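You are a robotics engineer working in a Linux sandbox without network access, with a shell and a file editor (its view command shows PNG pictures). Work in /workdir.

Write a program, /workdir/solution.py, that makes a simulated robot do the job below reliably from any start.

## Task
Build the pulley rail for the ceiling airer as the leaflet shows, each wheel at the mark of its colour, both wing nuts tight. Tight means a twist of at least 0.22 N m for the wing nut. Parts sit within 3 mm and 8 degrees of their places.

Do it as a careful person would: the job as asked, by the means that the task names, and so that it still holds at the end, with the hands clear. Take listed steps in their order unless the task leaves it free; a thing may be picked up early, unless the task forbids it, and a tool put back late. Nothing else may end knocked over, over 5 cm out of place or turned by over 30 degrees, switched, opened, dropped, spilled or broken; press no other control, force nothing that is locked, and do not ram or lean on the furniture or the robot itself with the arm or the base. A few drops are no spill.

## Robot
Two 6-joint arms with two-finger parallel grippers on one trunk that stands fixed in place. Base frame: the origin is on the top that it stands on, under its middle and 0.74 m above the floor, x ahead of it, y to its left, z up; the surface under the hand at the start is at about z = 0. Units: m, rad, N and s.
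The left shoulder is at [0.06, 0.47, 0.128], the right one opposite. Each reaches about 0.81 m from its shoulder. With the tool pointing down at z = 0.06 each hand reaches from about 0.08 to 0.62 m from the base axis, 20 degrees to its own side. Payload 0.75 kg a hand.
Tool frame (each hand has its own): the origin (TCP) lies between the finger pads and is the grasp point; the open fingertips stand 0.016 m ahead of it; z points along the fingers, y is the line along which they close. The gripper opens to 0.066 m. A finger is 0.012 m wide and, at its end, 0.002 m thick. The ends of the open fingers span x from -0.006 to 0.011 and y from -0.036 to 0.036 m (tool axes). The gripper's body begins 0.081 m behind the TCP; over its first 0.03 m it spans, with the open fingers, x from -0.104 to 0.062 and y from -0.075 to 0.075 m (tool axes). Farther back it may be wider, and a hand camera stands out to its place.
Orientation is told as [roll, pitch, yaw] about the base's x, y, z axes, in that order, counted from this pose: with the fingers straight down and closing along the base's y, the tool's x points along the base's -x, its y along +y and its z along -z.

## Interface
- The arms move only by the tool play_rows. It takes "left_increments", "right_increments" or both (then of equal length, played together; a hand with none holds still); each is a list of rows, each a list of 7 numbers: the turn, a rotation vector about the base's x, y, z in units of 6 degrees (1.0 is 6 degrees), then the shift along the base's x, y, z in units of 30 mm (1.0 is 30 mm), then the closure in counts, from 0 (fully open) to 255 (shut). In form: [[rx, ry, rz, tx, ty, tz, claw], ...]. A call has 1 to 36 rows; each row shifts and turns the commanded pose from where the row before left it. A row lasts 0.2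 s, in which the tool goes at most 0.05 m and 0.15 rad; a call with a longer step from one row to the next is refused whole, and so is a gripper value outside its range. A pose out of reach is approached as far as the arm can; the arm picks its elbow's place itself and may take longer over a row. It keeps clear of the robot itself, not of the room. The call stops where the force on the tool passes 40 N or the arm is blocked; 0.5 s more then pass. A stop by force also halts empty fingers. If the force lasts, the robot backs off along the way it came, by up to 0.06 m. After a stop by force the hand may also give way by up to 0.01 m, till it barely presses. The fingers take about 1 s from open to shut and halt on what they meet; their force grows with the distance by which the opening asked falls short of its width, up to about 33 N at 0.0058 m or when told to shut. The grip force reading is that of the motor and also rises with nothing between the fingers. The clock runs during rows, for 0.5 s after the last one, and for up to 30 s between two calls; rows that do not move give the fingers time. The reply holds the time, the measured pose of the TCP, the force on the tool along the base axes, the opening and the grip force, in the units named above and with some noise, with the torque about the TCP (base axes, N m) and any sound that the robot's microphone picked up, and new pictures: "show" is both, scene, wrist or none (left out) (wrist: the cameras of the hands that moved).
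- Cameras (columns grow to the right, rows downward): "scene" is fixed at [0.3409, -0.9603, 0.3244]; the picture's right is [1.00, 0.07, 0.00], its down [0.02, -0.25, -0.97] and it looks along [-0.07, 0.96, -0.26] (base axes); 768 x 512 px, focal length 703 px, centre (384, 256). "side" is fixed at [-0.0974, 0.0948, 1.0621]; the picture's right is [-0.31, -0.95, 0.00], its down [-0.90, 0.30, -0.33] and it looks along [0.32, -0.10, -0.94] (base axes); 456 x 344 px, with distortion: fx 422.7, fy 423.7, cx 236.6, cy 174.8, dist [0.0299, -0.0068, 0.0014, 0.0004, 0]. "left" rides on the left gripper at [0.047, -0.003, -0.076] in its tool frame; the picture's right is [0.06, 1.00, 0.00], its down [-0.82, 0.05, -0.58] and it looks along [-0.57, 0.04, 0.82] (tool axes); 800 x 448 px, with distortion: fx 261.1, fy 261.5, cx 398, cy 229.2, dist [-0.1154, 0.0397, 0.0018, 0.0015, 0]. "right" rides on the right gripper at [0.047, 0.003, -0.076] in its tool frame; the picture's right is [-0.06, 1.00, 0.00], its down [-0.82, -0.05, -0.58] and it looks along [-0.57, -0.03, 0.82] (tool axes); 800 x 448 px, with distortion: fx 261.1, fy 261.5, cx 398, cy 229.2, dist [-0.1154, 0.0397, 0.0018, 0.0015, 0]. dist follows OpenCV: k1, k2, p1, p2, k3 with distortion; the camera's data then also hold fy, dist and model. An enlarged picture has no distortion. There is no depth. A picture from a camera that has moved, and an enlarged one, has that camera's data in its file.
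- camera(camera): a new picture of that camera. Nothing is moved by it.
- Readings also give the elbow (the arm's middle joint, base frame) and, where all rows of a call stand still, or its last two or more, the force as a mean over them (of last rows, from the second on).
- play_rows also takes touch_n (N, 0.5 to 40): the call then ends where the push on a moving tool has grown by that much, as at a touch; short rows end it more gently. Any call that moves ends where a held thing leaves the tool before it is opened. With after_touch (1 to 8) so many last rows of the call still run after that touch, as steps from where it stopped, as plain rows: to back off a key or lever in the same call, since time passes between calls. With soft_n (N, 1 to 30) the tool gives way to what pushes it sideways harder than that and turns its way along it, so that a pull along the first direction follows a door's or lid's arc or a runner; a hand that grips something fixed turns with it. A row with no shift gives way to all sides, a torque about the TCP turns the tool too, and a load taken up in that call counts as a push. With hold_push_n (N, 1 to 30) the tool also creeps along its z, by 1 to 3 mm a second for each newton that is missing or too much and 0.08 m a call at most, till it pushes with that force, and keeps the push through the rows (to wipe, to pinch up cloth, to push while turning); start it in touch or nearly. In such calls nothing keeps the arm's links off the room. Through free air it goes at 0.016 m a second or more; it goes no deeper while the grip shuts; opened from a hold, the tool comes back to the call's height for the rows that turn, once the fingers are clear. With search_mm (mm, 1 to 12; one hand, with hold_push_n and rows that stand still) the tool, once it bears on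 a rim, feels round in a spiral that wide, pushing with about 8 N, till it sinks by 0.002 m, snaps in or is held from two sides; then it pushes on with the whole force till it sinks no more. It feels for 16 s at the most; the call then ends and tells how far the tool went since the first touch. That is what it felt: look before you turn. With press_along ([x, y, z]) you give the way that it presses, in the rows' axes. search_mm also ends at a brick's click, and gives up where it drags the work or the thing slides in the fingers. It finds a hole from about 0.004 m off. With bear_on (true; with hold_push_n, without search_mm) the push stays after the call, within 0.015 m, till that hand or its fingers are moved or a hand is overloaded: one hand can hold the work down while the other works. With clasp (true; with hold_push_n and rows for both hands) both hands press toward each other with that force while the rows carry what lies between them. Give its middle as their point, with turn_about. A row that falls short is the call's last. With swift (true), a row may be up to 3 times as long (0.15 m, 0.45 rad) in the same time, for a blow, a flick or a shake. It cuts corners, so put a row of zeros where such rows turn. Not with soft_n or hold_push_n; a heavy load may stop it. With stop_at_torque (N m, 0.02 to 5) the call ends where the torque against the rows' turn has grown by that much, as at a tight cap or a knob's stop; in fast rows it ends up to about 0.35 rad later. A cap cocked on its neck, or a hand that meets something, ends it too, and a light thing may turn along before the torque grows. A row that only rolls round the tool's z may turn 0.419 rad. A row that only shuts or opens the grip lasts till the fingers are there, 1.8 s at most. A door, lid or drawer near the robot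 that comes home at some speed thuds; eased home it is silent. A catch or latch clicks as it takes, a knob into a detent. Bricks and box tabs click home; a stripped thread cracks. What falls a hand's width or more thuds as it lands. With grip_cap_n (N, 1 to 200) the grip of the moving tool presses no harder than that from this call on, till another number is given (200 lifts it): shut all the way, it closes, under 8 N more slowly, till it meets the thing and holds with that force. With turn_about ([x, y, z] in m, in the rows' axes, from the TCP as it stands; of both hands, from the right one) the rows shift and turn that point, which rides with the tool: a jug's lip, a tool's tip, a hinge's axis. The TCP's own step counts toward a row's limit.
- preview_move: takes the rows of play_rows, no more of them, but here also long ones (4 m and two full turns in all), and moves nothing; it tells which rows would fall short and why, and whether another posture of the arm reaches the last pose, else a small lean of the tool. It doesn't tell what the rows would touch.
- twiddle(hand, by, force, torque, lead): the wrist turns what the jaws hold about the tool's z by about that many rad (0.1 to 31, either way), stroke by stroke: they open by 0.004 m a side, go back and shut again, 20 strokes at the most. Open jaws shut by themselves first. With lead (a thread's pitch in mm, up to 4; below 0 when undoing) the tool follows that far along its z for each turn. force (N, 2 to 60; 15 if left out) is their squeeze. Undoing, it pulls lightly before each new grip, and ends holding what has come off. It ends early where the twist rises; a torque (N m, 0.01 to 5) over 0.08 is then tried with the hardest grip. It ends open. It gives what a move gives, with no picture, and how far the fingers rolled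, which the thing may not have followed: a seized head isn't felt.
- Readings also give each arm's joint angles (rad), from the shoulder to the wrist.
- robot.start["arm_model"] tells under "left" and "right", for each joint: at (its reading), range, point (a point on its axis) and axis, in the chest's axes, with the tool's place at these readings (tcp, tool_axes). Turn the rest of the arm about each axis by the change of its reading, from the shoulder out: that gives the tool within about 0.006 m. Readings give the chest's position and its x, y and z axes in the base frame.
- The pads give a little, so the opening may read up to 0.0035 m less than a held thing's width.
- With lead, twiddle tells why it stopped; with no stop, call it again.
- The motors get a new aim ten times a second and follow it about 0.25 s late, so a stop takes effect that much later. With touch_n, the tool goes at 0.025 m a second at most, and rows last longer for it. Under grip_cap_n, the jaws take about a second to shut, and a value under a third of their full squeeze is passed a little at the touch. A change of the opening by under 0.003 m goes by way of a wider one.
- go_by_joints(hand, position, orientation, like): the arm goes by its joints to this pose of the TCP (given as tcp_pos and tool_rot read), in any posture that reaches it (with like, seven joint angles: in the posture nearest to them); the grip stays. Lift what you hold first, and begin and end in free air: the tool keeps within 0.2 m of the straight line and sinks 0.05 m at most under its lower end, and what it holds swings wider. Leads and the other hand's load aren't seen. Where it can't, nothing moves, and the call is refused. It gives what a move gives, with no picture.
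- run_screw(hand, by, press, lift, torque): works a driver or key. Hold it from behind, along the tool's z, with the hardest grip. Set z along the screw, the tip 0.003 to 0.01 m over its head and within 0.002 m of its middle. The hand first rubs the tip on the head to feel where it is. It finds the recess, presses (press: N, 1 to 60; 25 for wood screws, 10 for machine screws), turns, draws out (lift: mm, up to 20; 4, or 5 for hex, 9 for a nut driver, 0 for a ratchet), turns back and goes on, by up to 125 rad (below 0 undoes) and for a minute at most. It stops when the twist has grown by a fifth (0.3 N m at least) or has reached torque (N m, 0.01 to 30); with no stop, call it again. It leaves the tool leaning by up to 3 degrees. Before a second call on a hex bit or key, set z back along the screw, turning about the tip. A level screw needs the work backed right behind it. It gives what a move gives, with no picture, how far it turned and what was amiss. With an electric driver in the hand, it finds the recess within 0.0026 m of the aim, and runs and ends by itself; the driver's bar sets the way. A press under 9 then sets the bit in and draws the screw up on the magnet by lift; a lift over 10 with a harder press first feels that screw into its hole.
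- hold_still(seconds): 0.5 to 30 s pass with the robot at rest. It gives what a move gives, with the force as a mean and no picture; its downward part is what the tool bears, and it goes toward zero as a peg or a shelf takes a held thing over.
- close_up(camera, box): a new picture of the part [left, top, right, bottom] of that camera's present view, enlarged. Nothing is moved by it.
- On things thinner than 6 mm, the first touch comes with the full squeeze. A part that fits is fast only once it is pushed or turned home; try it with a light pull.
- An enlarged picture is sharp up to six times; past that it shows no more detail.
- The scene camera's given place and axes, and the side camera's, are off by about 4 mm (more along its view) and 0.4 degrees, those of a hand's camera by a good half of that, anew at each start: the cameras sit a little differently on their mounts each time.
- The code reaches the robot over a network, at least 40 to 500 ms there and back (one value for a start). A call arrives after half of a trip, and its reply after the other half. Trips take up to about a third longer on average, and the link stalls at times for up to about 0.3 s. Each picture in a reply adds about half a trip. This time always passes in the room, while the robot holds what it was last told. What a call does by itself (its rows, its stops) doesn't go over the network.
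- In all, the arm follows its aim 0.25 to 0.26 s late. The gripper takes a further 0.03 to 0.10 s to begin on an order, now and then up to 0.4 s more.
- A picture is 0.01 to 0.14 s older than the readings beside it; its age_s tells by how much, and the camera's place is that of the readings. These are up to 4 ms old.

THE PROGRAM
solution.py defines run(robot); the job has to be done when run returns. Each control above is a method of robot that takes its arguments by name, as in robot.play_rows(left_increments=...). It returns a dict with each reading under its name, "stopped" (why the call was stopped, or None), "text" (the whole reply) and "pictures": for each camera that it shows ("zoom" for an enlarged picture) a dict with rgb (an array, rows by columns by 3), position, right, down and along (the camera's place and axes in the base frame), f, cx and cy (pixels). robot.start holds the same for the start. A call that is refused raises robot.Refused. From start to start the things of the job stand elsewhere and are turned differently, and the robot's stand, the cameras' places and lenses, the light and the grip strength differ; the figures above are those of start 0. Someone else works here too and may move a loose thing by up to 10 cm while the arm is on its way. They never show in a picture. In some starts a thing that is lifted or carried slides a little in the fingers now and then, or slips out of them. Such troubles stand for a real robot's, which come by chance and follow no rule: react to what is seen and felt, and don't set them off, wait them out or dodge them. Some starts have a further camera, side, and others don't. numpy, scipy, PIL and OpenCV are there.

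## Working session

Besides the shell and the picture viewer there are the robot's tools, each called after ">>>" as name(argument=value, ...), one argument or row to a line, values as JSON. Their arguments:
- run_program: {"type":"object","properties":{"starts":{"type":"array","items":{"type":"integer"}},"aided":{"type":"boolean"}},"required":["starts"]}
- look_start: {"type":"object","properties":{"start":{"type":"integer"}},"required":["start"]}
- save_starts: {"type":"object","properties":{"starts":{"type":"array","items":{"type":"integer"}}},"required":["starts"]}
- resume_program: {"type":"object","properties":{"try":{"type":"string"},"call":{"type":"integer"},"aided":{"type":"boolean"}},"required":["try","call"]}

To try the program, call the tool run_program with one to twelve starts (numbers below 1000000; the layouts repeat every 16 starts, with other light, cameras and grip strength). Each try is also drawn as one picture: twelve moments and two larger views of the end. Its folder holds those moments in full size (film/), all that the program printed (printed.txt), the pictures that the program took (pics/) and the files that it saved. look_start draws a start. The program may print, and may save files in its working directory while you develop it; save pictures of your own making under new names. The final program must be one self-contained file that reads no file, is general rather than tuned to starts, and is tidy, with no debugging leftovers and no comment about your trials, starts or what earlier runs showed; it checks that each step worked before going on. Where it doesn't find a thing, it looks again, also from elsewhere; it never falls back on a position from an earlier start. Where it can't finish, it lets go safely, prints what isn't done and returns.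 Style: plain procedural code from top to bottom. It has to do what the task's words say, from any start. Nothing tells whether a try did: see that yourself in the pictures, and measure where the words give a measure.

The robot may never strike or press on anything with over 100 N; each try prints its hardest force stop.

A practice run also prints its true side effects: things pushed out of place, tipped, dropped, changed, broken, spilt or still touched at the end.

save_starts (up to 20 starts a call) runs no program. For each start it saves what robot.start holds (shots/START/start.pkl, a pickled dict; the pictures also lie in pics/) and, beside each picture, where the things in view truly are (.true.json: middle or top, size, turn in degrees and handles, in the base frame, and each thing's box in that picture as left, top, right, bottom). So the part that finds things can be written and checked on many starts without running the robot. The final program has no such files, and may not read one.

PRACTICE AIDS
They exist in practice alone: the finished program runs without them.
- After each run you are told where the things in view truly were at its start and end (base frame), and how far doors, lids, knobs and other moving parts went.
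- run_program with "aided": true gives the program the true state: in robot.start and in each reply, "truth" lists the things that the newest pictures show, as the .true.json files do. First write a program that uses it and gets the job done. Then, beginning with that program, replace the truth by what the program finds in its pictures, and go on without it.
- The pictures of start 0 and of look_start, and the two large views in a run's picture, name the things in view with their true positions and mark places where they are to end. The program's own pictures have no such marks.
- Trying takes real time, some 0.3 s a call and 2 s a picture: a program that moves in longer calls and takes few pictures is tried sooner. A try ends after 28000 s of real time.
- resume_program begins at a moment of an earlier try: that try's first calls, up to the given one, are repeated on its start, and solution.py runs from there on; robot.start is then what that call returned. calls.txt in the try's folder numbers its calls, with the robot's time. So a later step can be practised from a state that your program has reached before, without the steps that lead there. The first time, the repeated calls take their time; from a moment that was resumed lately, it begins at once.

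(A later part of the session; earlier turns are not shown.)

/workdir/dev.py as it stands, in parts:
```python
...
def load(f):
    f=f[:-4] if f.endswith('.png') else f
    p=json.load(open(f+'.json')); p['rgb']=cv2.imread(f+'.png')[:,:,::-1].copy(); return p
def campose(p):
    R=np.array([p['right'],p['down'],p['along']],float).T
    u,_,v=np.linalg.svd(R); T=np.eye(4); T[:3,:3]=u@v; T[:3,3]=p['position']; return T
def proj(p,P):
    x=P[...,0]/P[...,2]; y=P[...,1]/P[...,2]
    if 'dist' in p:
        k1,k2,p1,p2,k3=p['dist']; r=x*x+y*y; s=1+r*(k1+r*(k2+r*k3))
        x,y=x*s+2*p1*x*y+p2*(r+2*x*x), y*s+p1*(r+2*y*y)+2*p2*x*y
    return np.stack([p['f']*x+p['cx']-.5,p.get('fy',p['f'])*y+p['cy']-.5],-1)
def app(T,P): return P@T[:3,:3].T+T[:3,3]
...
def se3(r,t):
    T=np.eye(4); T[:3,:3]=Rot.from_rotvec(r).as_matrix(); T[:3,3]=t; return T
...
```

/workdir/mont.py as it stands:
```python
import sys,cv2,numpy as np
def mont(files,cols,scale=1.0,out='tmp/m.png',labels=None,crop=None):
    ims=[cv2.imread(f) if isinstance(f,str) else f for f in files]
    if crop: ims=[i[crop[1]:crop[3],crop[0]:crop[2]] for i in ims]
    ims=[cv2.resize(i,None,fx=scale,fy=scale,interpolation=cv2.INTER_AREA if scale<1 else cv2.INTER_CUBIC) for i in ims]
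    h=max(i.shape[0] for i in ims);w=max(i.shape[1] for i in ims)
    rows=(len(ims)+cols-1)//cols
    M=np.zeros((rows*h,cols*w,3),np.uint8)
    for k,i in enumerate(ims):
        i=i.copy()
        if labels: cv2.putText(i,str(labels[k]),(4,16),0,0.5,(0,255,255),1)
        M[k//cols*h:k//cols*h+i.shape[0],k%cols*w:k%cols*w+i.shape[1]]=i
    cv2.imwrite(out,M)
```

View /workdir/tmp/m1.png

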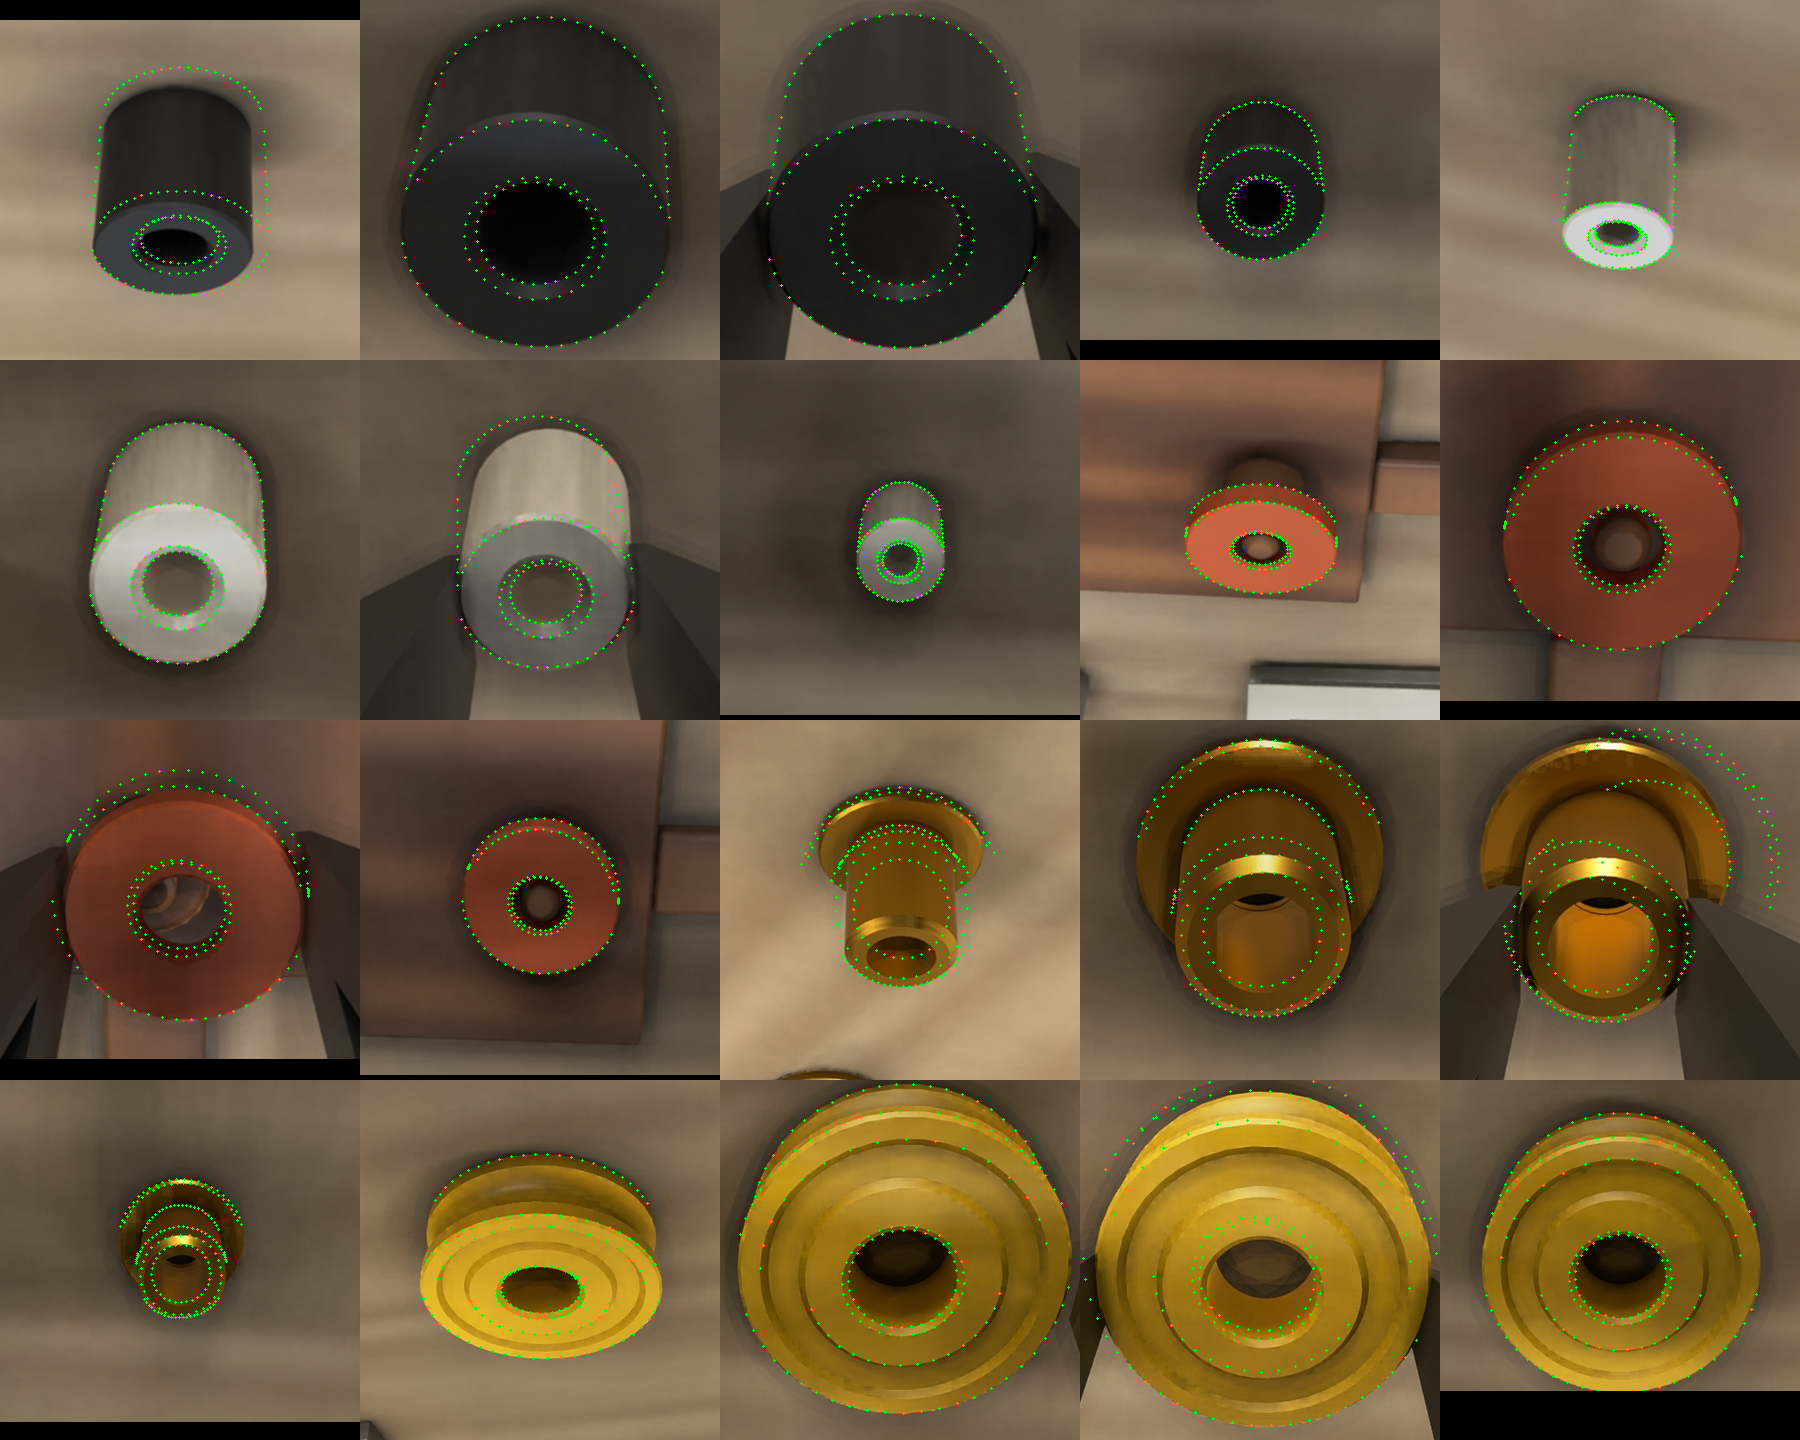

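```bash
cd /workdir; mkdir -p src; cat > src/b_geom.py <<'E'

# ---------------------------------------------------------------- poses and cameras

def pose(turn=(0, 0, 0), shift=(0, 0, 0)):
    T = np.eye(4)
    T[:3, :3] = Rotation.from_rotvec(np.asarray(turn, float)).as_matrix()
    T[:3, 3] = shift
    return T


def inv(T):
    out = np.eye(4)
    out[:3, :3] = T[:3, :3].T
    out[:3, 3] = -T[:3, :3].T @ T[:3, 3]
    return out


def apply(T, points):
    return np.asarray(points, float) @ T[:3, :3].T + T[:3, 3]


def rotvec(T):
    return Rotation.from_matrix(T[:3, :3]).as_rotvec()


def step_between(A, B):
    """Turn and shift, in A's axes, that lead from pose A to pose B."""
    D = inv(A) @ B
    return np.r_[rotvec(D), D[:3, 3]]


def stepped(T, x):
    return T @ pose(x[:3], x[3:6])


def wrap(angle, period=2 * np.pi):
    return (angle + period / 2) % period - period / 2


def camera_pose(pic):
    u, _, v = np.linalg.svd(np.array([pic['right'], pic['down'], pic['along']], float).T)
    T = pose(shift=pic['position'])
    T[:3, :3] = u @ v
    return T


def distort(pic, x, y):
    k1, k2, p1, p2, k3 = pic['dist']
    r = x * x + y * y
    s = 1 + r * (k1 + r * (k2 + r * k3))
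    return x * s + 2 * p1 * x * y + p2 * (r + 2 * x * x), y * s + p1 * (r + 2 * y * y) + 2 * p2 * x * y


def project(pic, points):
    """Pixel places of points given in the camera's axes."""
    z = np.maximum(points[..., 2], 1e-3)
    x, y = np.clip(points[..., 0] / z, -4, 4), np.clip(points[..., 1] / z, -4, 4)
    if 'dist' in pic:
        x, y = distort(pic, x, y)
    return np.stack([pic['f'] * x + pic['cx'] - 0.5, pic.get('fy', pic['f']) * y + pic['cy'] - 0.5], -1)


def rays(pic, pixels):
    """Directions, in the camera's axes, that pixels look along."""
    pixels = np.asarray(pixels, float)
    xd = (pixels[..., 0] + 0.5 - pic['cx']) / pic['f']
    yd = (pixels[..., 1] + 0.5 - pic['cy']) / pic.get('fy', pic['f'])
    x, y = xd, yd
    if 'dist' in pic:
        for _ in range(25):
            u, v = distort(pic, x, y)
            x, y = x + 0.6 * (xd - u), y + 0.6 * (yd - v)
    return np.stack([x, y, np.ones_like(x)], -1)
E
cat > src/d_fit.py <<'E'

# ---------------------------------------------------------------- fitting outlines to pictures
# An outline is an array of edge samples: point (3), direction of the edge (3), weight.

def line(a, b, n, weight=1.0):
    a, b = np.array(a, float), np.array(b, float)
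    along = (np.arange(n)[:, None] + 0.5) / n
    return np.c_[a + (b - a) * along, np.tile((b - a) / np.linalg.norm(b - a), (n, 1)), np.full(n, weight)]


def arc(centre, radius, n, middle=0.0, half=np.pi, weight=1.0):
    a = middle + half * (2 * (np.arange(n) + 0.5) / n - 1)
    c, s, zero = np.cos(a), np.sin(a), np.zeros(n)
    return np.c_[np.add(centre, radius * np.c_[c, s, zero]), -s, c, zero, zero + weight]


def flanks(x, y, radius, z0, z1, eye, n, weight=1.0):
    """The two straight silhouette lines of an upright cylinder."""
    toward = np.arctan2(eye[1] - y, eye[0] - x)
    half = np.arccos(radius / max(np.hypot(eye[0] - x, eye[1] - y), radius))
    feet = [(x + radius * np.cos(a), y + radius * np.sin(a)) for a in (toward - half, toward + half)]
    return np.vstack([line((*foot, z0), (*foot, z1), n, weight) for foot in feet])


def unhidden(samples, eye, cylinders):
    """The samples that no upright cylinder (x, y, radius, z0, z1) hides from the eye."""
    keep = np.ones(len(samples), bool)
    d = eye - samples[:, :3]
    flat = np.maximum((d[:, :2] ** 2).sum(1), 1e-12)
    for x, y, radius, z0, z1 in cylinders:
        t0, t1 = (np.clip((z - samples[:, 2]) / np.maximum(d[:, 2], 1e-6), 0, 1) for z in (z0, z1))
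        q = samples[:, :2] - (x, y)
        t = np.clip(-(q * d[:, :2]).sum(1) / flat, t0, t1)
        keep &= (t1 <= t0 + 1e-4) | (np.linalg.norm(q + t[:, None] * d[:, :2], axis=1) > radius)
    return samples[keep]


def softened(pic):
    """Brightness and two colour differences, on a scale where grain is about even."""
    if 'soft' not in pic:
        root = np.sqrt(pic['rgb'].astype(np.float32) + 4)
        mix = np.array([[1 / 3, 1 / 3, 1 / 3], [0.9, 0, -0.9], [-0.5, 1, -0.5]], np.float32)
        pic['soft'] = cv2.GaussianBlur(cv2.transform(root, mix), (0, 0), 0.7 if 'dist' in pic else 1.0)
    return pic['soft']


def in_picture(pic, T, samples, blind):
    """The samples that are in sight, with their pixel places and edge normals."""
    points = apply(T, samples[:, :3])
    uv = project(pic, points)
    rows, cols = pic['rgb'].shape[:2]
    ok = (points[:, 2] > 0.02) & (uv.min(1) > 3) & (uv[:, 0] < cols - 4) & (uv[:, 1] < rows - 4)
    if blind is not None:
        ok[ok] = ~blind[uv[ok, 1].round().astype(int), uv[ok, 0].round().astype(int)]
    samples, uv = samples[ok], uv[ok]
    t = project(pic, apply(T, samples[:, :3] + 1e-5 * samples[:, 3:6])) - uv
    t /= np.linalg.norm(t, axis=1)[:, None] + 1e-12
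    return samples, uv, np.c_[-t[:, 1], t[:, 0]]


def nearest_edges(pic, uv, normals, reach):
    """For each sample, how far along its normal the likeliest edge lies, and that edge's strength."""
    s = np.arange(-np.ceil(reach) - 1, np.ceil(reach) + 1.01, 0.5)
    profile = 0
    for aside in (-1.5, 0, 1.5):
        q = (uv + aside * normals[:, ::-1] * (1, -1))[:, None] + s[None, :, None] * normals[:, None]
        q = q.astype(np.float32)
        profile = profile + cv2.remap(softened(pic), q[..., 0], q[..., 1], cv2.INTER_LINEAR,
                                      borderMode=cv2.BORDER_REPLICATE) / 3
    slope = np.linalg.norm(profile[:, 2:] - profile[:, :-2], axis=2)
    left, mid, right = slope[:, :-2], slope[:, 1:-1], slope[:, 2:]
    s = s[2:-2]
    merit = ((mid >= left) & (mid > right)) * mid ** 0.7 * np.exp(-0.5 * (s / (0.8 * reach)) ** 2)
    i, k = np.arange(len(uv)), merit.argmax(1)
    a, b, c = left[i, k], mid[i, k], right[i, k]
    offset = s[k] + np.clip(0.25 * (a - c) / np.minimum(a - 2 * b + c, -1e-9), -0.5, 0.5)
    return offset, np.where(merit[i, k] > 0, b, 0.0)


def refine(pic, outline, T, prior, sigma, reaches, blind=None):
    """Pulls a pose (thing in camera) onto the picture's edges.

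    Returns the pose, the share of the outline that lies on edges, and the fit's information matrix."""
    information, share = np.zeros((6, 6)), 0.0
    spring = np.diag(1 / np.asarray(sigma, float) ** 2)
    for reach in reaches:
        samples, uv, normals = in_picture(pic, T, outline(inv(T)[:3, 3]), blind)
        if len(samples) < 12:
            return T, 0.0, np.zeros((6, 6))
        offset, strength = nearest_edges(pic, uv, normals, reach)
        J = np.stack([((project(pic, apply(stepped(T, d), samples[:, :3])) - uv) * normals).sum(1) * 1e6
                      for d in np.eye(6) * 1e-6], 1)
        trust = samples[:, 6] * strength ** 2 / (strength ** 2 + FAINT_EDGE ** 2)
        scale = max(reach / 3, 0.6)
        x = np.zeros(6)
        for _ in range(4):
            w = trust / (1 + ((offset - J @ x) / scale) ** 2) / (2 * scale) ** 2
            information = J.T @ (w[:, None] * J)
            x = np.linalg.solve(information + spring, J.T @ (w * offset) - spring @ step_between(prior, T))
        T = stepped(T, x)
        share = (trust * np.exp(-0.5 * ((offset - J @ x) / 0.9) ** 2)).sum() / samples[:, 6].sum()
    return T, share, information


def edge_maps(pic, shrink):
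    """Edge strength in eight directions, on a coarser grid."""
    if ('maps', shrink) not in pic:
        small = cv2.resize(softened(pic), None, fx=1 / shrink, fy=1 / shrink, interpolation=cv2.INTER_AREA)
        gx, gy = (cv2.Sobel(small, cv2.CV_32F, a, b) / 8 for a, b in ((1, 0), (0, 1)))
        xx, xy, yy = (gx * gx).sum(2), (gx * gy).sum(2), (gy * gy).sum(2)
        strength = np.sqrt(xx + yy)
        strength /= strength + 0.25
        angle = np.arctan2(2 * xy, xx - yy)
        maps = [strength * np.maximum(np.cos(angle - k * np.pi / 4), 0) ** 2 for k in range(8)]
        pic['maps', shrink] = [cv2.GaussianBlur(m.astype(np.float32), (0, 0), 0.7) for m in maps]
    return pic['maps', shrink]


def best_shifts(pic, outline, guesses, span, blind=None, keep=3):
    """Slides each guessed pose up to span (m) across the view and returns the best matches."""
    found = []
    for T in guesses:
        samples, uv, normals = in_picture(pic, T, outline(inv(T)[:3, 3]), blind)
        if len(samples) < 12:
            continue
        middle = apply(T, samples[:, :3]).mean(0)
        shrink = 1 if pic['f'] / middle[2] < 3000 else 2 if pic['f'] / middle[2] < 9000 else 3
        n = int(span * pic['f'] / middle[2] / shrink) + 2
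        maps = [cv2.copyMakeBorder(m, n, n + 1, n, n + 1, cv2.BORDER_CONSTANT) for m in edge_maps(pic, shrink)]
        bins = np.round(np.arctan2(normals[:, 1], normals[:, 0]) / (np.pi / 8)).astype(int) % 8
        cells = np.round((uv + 0.5) / shrink - 0.5).astype(int)
        score = np.zeros((2 * n + 1, 2 * n + 1), np.float32)
        for (u, v), k, w in zip(cells, bins, samples[:, 6].astype(np.float32)):
            score += w * maps[k][v:v + 2 * n + 1, u:u + 2 * n + 1]
        v, u = np.unravel_index(score.argmax(), score.shape)
        moved = rays(pic, project(pic, middle) + shrink * np.array([u - n, v - n])) * middle[2]
        found.append((score.max() / samples[:, 6].sum(), pose(shift=moved - middle) @ T))
    return [T for _, T in sorted(found, key=lambda item: -item[0])[:keep]]


def locate(pic, outline, guess, sigma, span, depth, blind=None, turns=((0, 0, 0),)):
    """Finds a thing within span (m) across and depth (m) along the line of sight from a guess."""
    sight = guess[:3, 3] / np.linalg.norm(guess[:3, 3])
    count = int(np.ceil(depth / (0.025 * np.linalg.norm(guess[:3, 3]))))
    guesses = [pose(shift=sight * d) @ guess @ pose(turn)
               for d in np.linspace(-depth, depth, 2 * count + 1) for turn in turns]
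    best = (guess, 0.0, np.zeros((6, 6)))
    for T in best_shifts(pic, outline, guesses, span, blind):
        fit = refine(pic, outline, T, guess, sigma, (5, 4, 3, 2, 2), blind)
        if fit[1] > best[1]:
            best = fit
    return best
E
cat > t5.py <<'E'
from dev import *
Rotation=Rot; FAINT_EDGE=0.12
exec(open('src/b_geom.py').read()); exec(open('src/d_fit.py').read())
def hv(r,z,eye,which,n=24,w=1.45,wt=1):
    b=np.arctan2(eye[1],eye[0])
    return arc((0,0,z),r,n if which!='all' else 2*n,b+(np.pi if which=='far' else 0),np.pi if which=='all' else w,wt)
def draw(p,T,S):
    im=p['rgb'][:,:,::-1].copy()
    for q in project(p,apply(T,S[:,:3])):
        if 0<=q[0]<799 and 0<=q[1]<447: im[int(round(q[1])),int(round(q[0]))]=(0,255,0)
    return im
def tube(g,eye):
    R,H,c,r,k=g['R'],g['H'],g['c'],g['r'],g['k']
    return np.vstack([hv(R,H-c,eye,'far'),hv(R,c,eye,'near',w=1.3),flanks(0,0,R,.001,H-.001,eye,8 if H>.01 else 1),hv(R-g['c2'],H,eye,'near',w=1.2,wt=.4),hv(R,H-c,eye,'near',w=1.2,wt=.4),hv(r,H-g['kz'],eye,'all',16,wt=.5),hv(k,H,eye,'all',16,wt=.5)])
def bush(g,eye):
    R,H,c,r,k=g['R'],g['H'],g['c'],g['r'],g['k']
    return np.vstack([hv(R,H-c,eye,'far',w=1.),hv(g['F'],g['f0'],eye,'near',w=1.5),flanks(0,0,R,.008,H-.001,eye,6),hv(R,H-c,eye,'near',12,w=1.2),hv(R-g['c2'],H,eye,'all',12,wt=.5),hv(r,H-g['kz'],eye,'all',16),hv(R,g['f1'],eye,'near',12,w=1.2)])
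def wheel(g,eye):
    R,H,c,r,k=g['R'],g['H'],g['c'],g['r'],g['k']
    return np.vstack([hv(R,H-c,eye,'far',w=1.5),hv(R,g['f0'],eye,'near',w=1.2),hv(R-g['c2'],H,eye,'near',w=1.2,wt=.4),hv(r,H-g['kz'],eye,'all',16,wt=.5),hv(k,H,eye,'all',16,wt=.5),hv(g['r1'],H,eye,'near',16,wt=.5),hv(g['r2'],H,eye,'far',16,wt=.5)])
d='runs/005_start1/pics/'; d4='runs/004_start1/pics/'; d7='runs/004_start17/pics/'
CF={'spacer':(tube,dict(R=10,H=18,c=.5,c2=.5,r=4.3,k=5.2,kz=.8),[(d+'041',326,212),(d+'045',348,294),(d+'050',400,292),(d4+'035',427,310),(d+'048',400,292),(d7+'035',427,310)]),
'roller':(tube,dict(R=7,H=17,c=.4,c2=.4,r=2.8,k=3.7,kz=.8),[(d+'058',395,248),(d+'063',427,246),(d+'068',407,269),(d4+'040',450,291),(d+'066',407,269),(d7+'040',450,291)]),
'washer':(tube,dict(R=12,H=4,c=.4,c2=.4,r=4.3,k=5.,kz=.6),[(d+'076',359,200),(d+'081',493,290),(d+'086',408,300),(d4+'045',385,272),(d+'083',408,300),(d7+'045',385,272)]),
'bush':(bush,dict(R=7,H=18,c=1,c2=1,r=4.3,k=5,kz=.0,F=11,f0=.3,f1=2),[(d+'021',461,282),(d+'026',476,243),(d+'031',394,262),(d4+'030',453,303),(d+'029',394,262),(d7+'030',453,303)]),
'wheel':(wheel,dict(R=22,H=14,c=.6,c2=.6,r=7.3,k=8,kz=.7,f0=.6,r1=19,r2=13),[(d+'003',444,261),(d+'008',460,256),(d+'013',398,252),(d4+'025',430,331),(d+'011',398,252),(d7+'025',430,331)])}
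if __name__=='__main__':
  ims=[]
  for name,(fn,g,views) in CF.items():
    g={k:v/1e3 for k,v in g.items()}; V=[]
    for i,(f,u,v) in enumerate(views):
        p=load(f+'_zoom'); C=campose(p)
        z=g['H']+(.018 if i==2 else 0)-(0.0 if name!='washer' else -.014)
        ray=C[:3,:3]@rays(p,[u,v]); P=C[:3,3]+ray*(z-C[2,3])/ray[2]
        T=inv(C)@se3([0,0,0],P-[0,0,g['H']])
        T,sh,_=locate(p,lambda e:fn(g,e),T,[.06]*3+[.02]*3,.006,.014,turns=[(a,b,0) for a in(-.05,0,.05) for b in(-.05,0,.05)])
        V.append([p,T])
    keys=[k for k in g if k not in('R','H','F')]; g0=dict(g)
    for rad in(3,3,2,2):
        Cs=[]
        for p,T in V:
            S=fn(g,inv(T)[:3,3]); S2,uv,n=in_picture(p,T,S,None); o,st=nearest_edges(p,uv,n,rad)
            idx=[int(np.argmin(abs(S-s).sum(1))) for s in S2]; Cs.append((idx,uv+o[:,None]*n,n,st/np.hypot(st,.12)))
        def res(x):
            gg={**g,**dict(zip(keys,x))}; o=[(x[:len(keys)]-[g0[k] for k in keys])/.001]
            for j,((p,T),(idx,q,n,w)) in enumerate(zip(V,Cs)):
                y=x[len(keys)+6*j:][:6]; S=fn(gg,inv(T)[:3,3])
                o+=[((proj(p,app(stepped(T,y),S[idx,:3]))-q)*n).sum(1)*w,y[:3]/.05]
            return np.concatenate(o)
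        r=least_squares(res,np.r_[[g[k] for k in keys],np.zeros(6*len(V))],loss='cauchy',f_scale=.7,x_scale=np.r_[[1e-3]*len(keys),[.1,.1,.1,1e-3,1e-3,1e-3]*len(V)],max_nfev=20)
        g.update(zip(keys,r.x))
        for j,v in enumerate(V): v[1]=stepped(v[1],r.x[len(keys)+6*j:][:6])
    print(name,{k:round(float(v)*1e3,2) for k,v in g.items()})
    for p,T in V:
        T,sh,_=refine(p,lambda e:fn(g,e),T,T,[.06]*3+[.02]*3,(2,2))
        print('   axis',np.degrees((campose(p)@T)[:2,2]).round(1),'pos',((campose(p)@T)[:3,3]*1e3).round(1),round(sh,2),end=';')
        im=draw(p,T,fn(g,inv(T)[:3,3])); c=proj(p,app(T,np.array([0,0,g['H']/2]))).astype(int)
        im=cv2.copyMakeBorder(im,200,200,200,200,0); ims.append(im[c[1]+40:c[1]+360,c[0]+50:c[0]+350])
    print()
  mont(ims,6,1,'tmp/m1.png')
E
time python3 t5.py | sed 's/  */ /g'
```

```text
spacer {'R': 10.0, 'H': 18.0, 'c': 0.46, 'c2': 0.39, 'r': 4.37, 'k': 5.2, 'kz': 0.8}
 axis [ 3.6 -1.3] pos [ 234.2 -287. -5.7] 0.67; axis [ 3.3 -2.1] pos [ 236.4 -278.3 -0.8] 0.75; axis [4.6 0.9] pos [ 229.2 -284.4 15.9] 0.76; axis [ 3.5 -2.2] pos [ 234.9 -277.4 -1.4] 0.77; axis [ 3.3 -0.7] pos [ 236.5 -275.7 -0.4] 0.74; axis [ 3.2 -2.4] pos [ 233.3 -279.9 -1.3] 0.85;
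roller {'R': 7.0, 'H': 17.0, 'c': 0.36, 'c2': 0.44, 'r': 2.85, 'k': 3.68, 'kz': 0.81}
 axis [ 2.1 -2.8] pos [ 300.1 -392.9 -5.2] 0.66; axis [ 2.1 -3.2] pos [ 298.9 -389.8 -3.9] 0.88; axis [ 3.8 -1.7] pos [ 290.5 -394.4 9.7] 0.79; axis [ 2.2 -3.4] pos [ 298.4 -387.7 -4.5] 0.81; axis [ 2.2 -2.4] pos [ 298.9 -391.7 -3.9] 0.77; axis [ 2.1 -3.5] pos [ 296.6 -391. -5.3] 0.85;
washer {'R': 12.0, 'H': 4.0, 'c': 0.39, 'c2': 0.42, 'r': 4.36, 'k': 4.86, 'kz': 0.57}
 axis [ 1.9 -2.7] pos [ 429.9 -274.7 8.9] 0.83; axis [ 1.8 -3.3] pos [ 426.7 -265.1 13.5] 0.85; axis [ 3.1 -2.5] pos [ 425.5 -269.6 26. ] 0.77; axis [ 2.4 -3.7] pos [ 429.7 -267.2 13.7] 0.76; axis [ 1.8 -2.9] pos [ 433.3 -266.6 13.3] 0.79; axis [ 2.4 -3.7] pos [ 428.4 -270.1 13. ] 0.83;
bush {'R': 7.0, 'H': 18.0, 'c': 1.04, 'c2': 1.0, 'r': 4.29, 'k': 5.0, 'kz': -0.0, 'F': 11.0, 'f0': 0.4, 'f1': 1.95}
 axis [-0.3 -0.6] pos [217.2 59.7 -1.4] 0.83; axis [-0.5 -1. ] pos [214.4 58.9 0.3] 0.8; axis [ 0.1 -2.2] pos [210.6 64.6 3.7] 0.82; axis [-0.5 -1. ] pos [214.5 59.3 -0.1] 0.82; axis [-0.5 -0.7] pos [214.4 53.8 0. ] 0.82; axis [-0.1 -0.8] pos [215.9 57.7 -0.6] 0.79;
wheel {'R': 22.0, 'H': 14.0, 'c': 0.43, 'c2': 0.45, 'r': 7.28, 'k': 8.11, 'kz': 0.76, 'f0': 0.31, 'r1': 19.04, 'r2': 13.07}
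 axis [-0.3 -0.8] pos [217.8 196.3 -0.1] 0.85; axis [ 0.3 -0.8] pos [215.2 192.4 -0. ] 0.93; axis [ 1.7 -3.3] pos [208.5 198. 13.9] 0.9; axis [ 0.1 -0.9] pos [215.4 193.1 0. ] 0.91; axis [ 0.4 -0.9] pos [215.6 185.5 -0.1] 0.91; axis [ 0.3 -0.8] pos [216.9 191.3 -0.4] 0.88;
real	0m23.753s
user	0m37.529s
sys	0m0.335s
```

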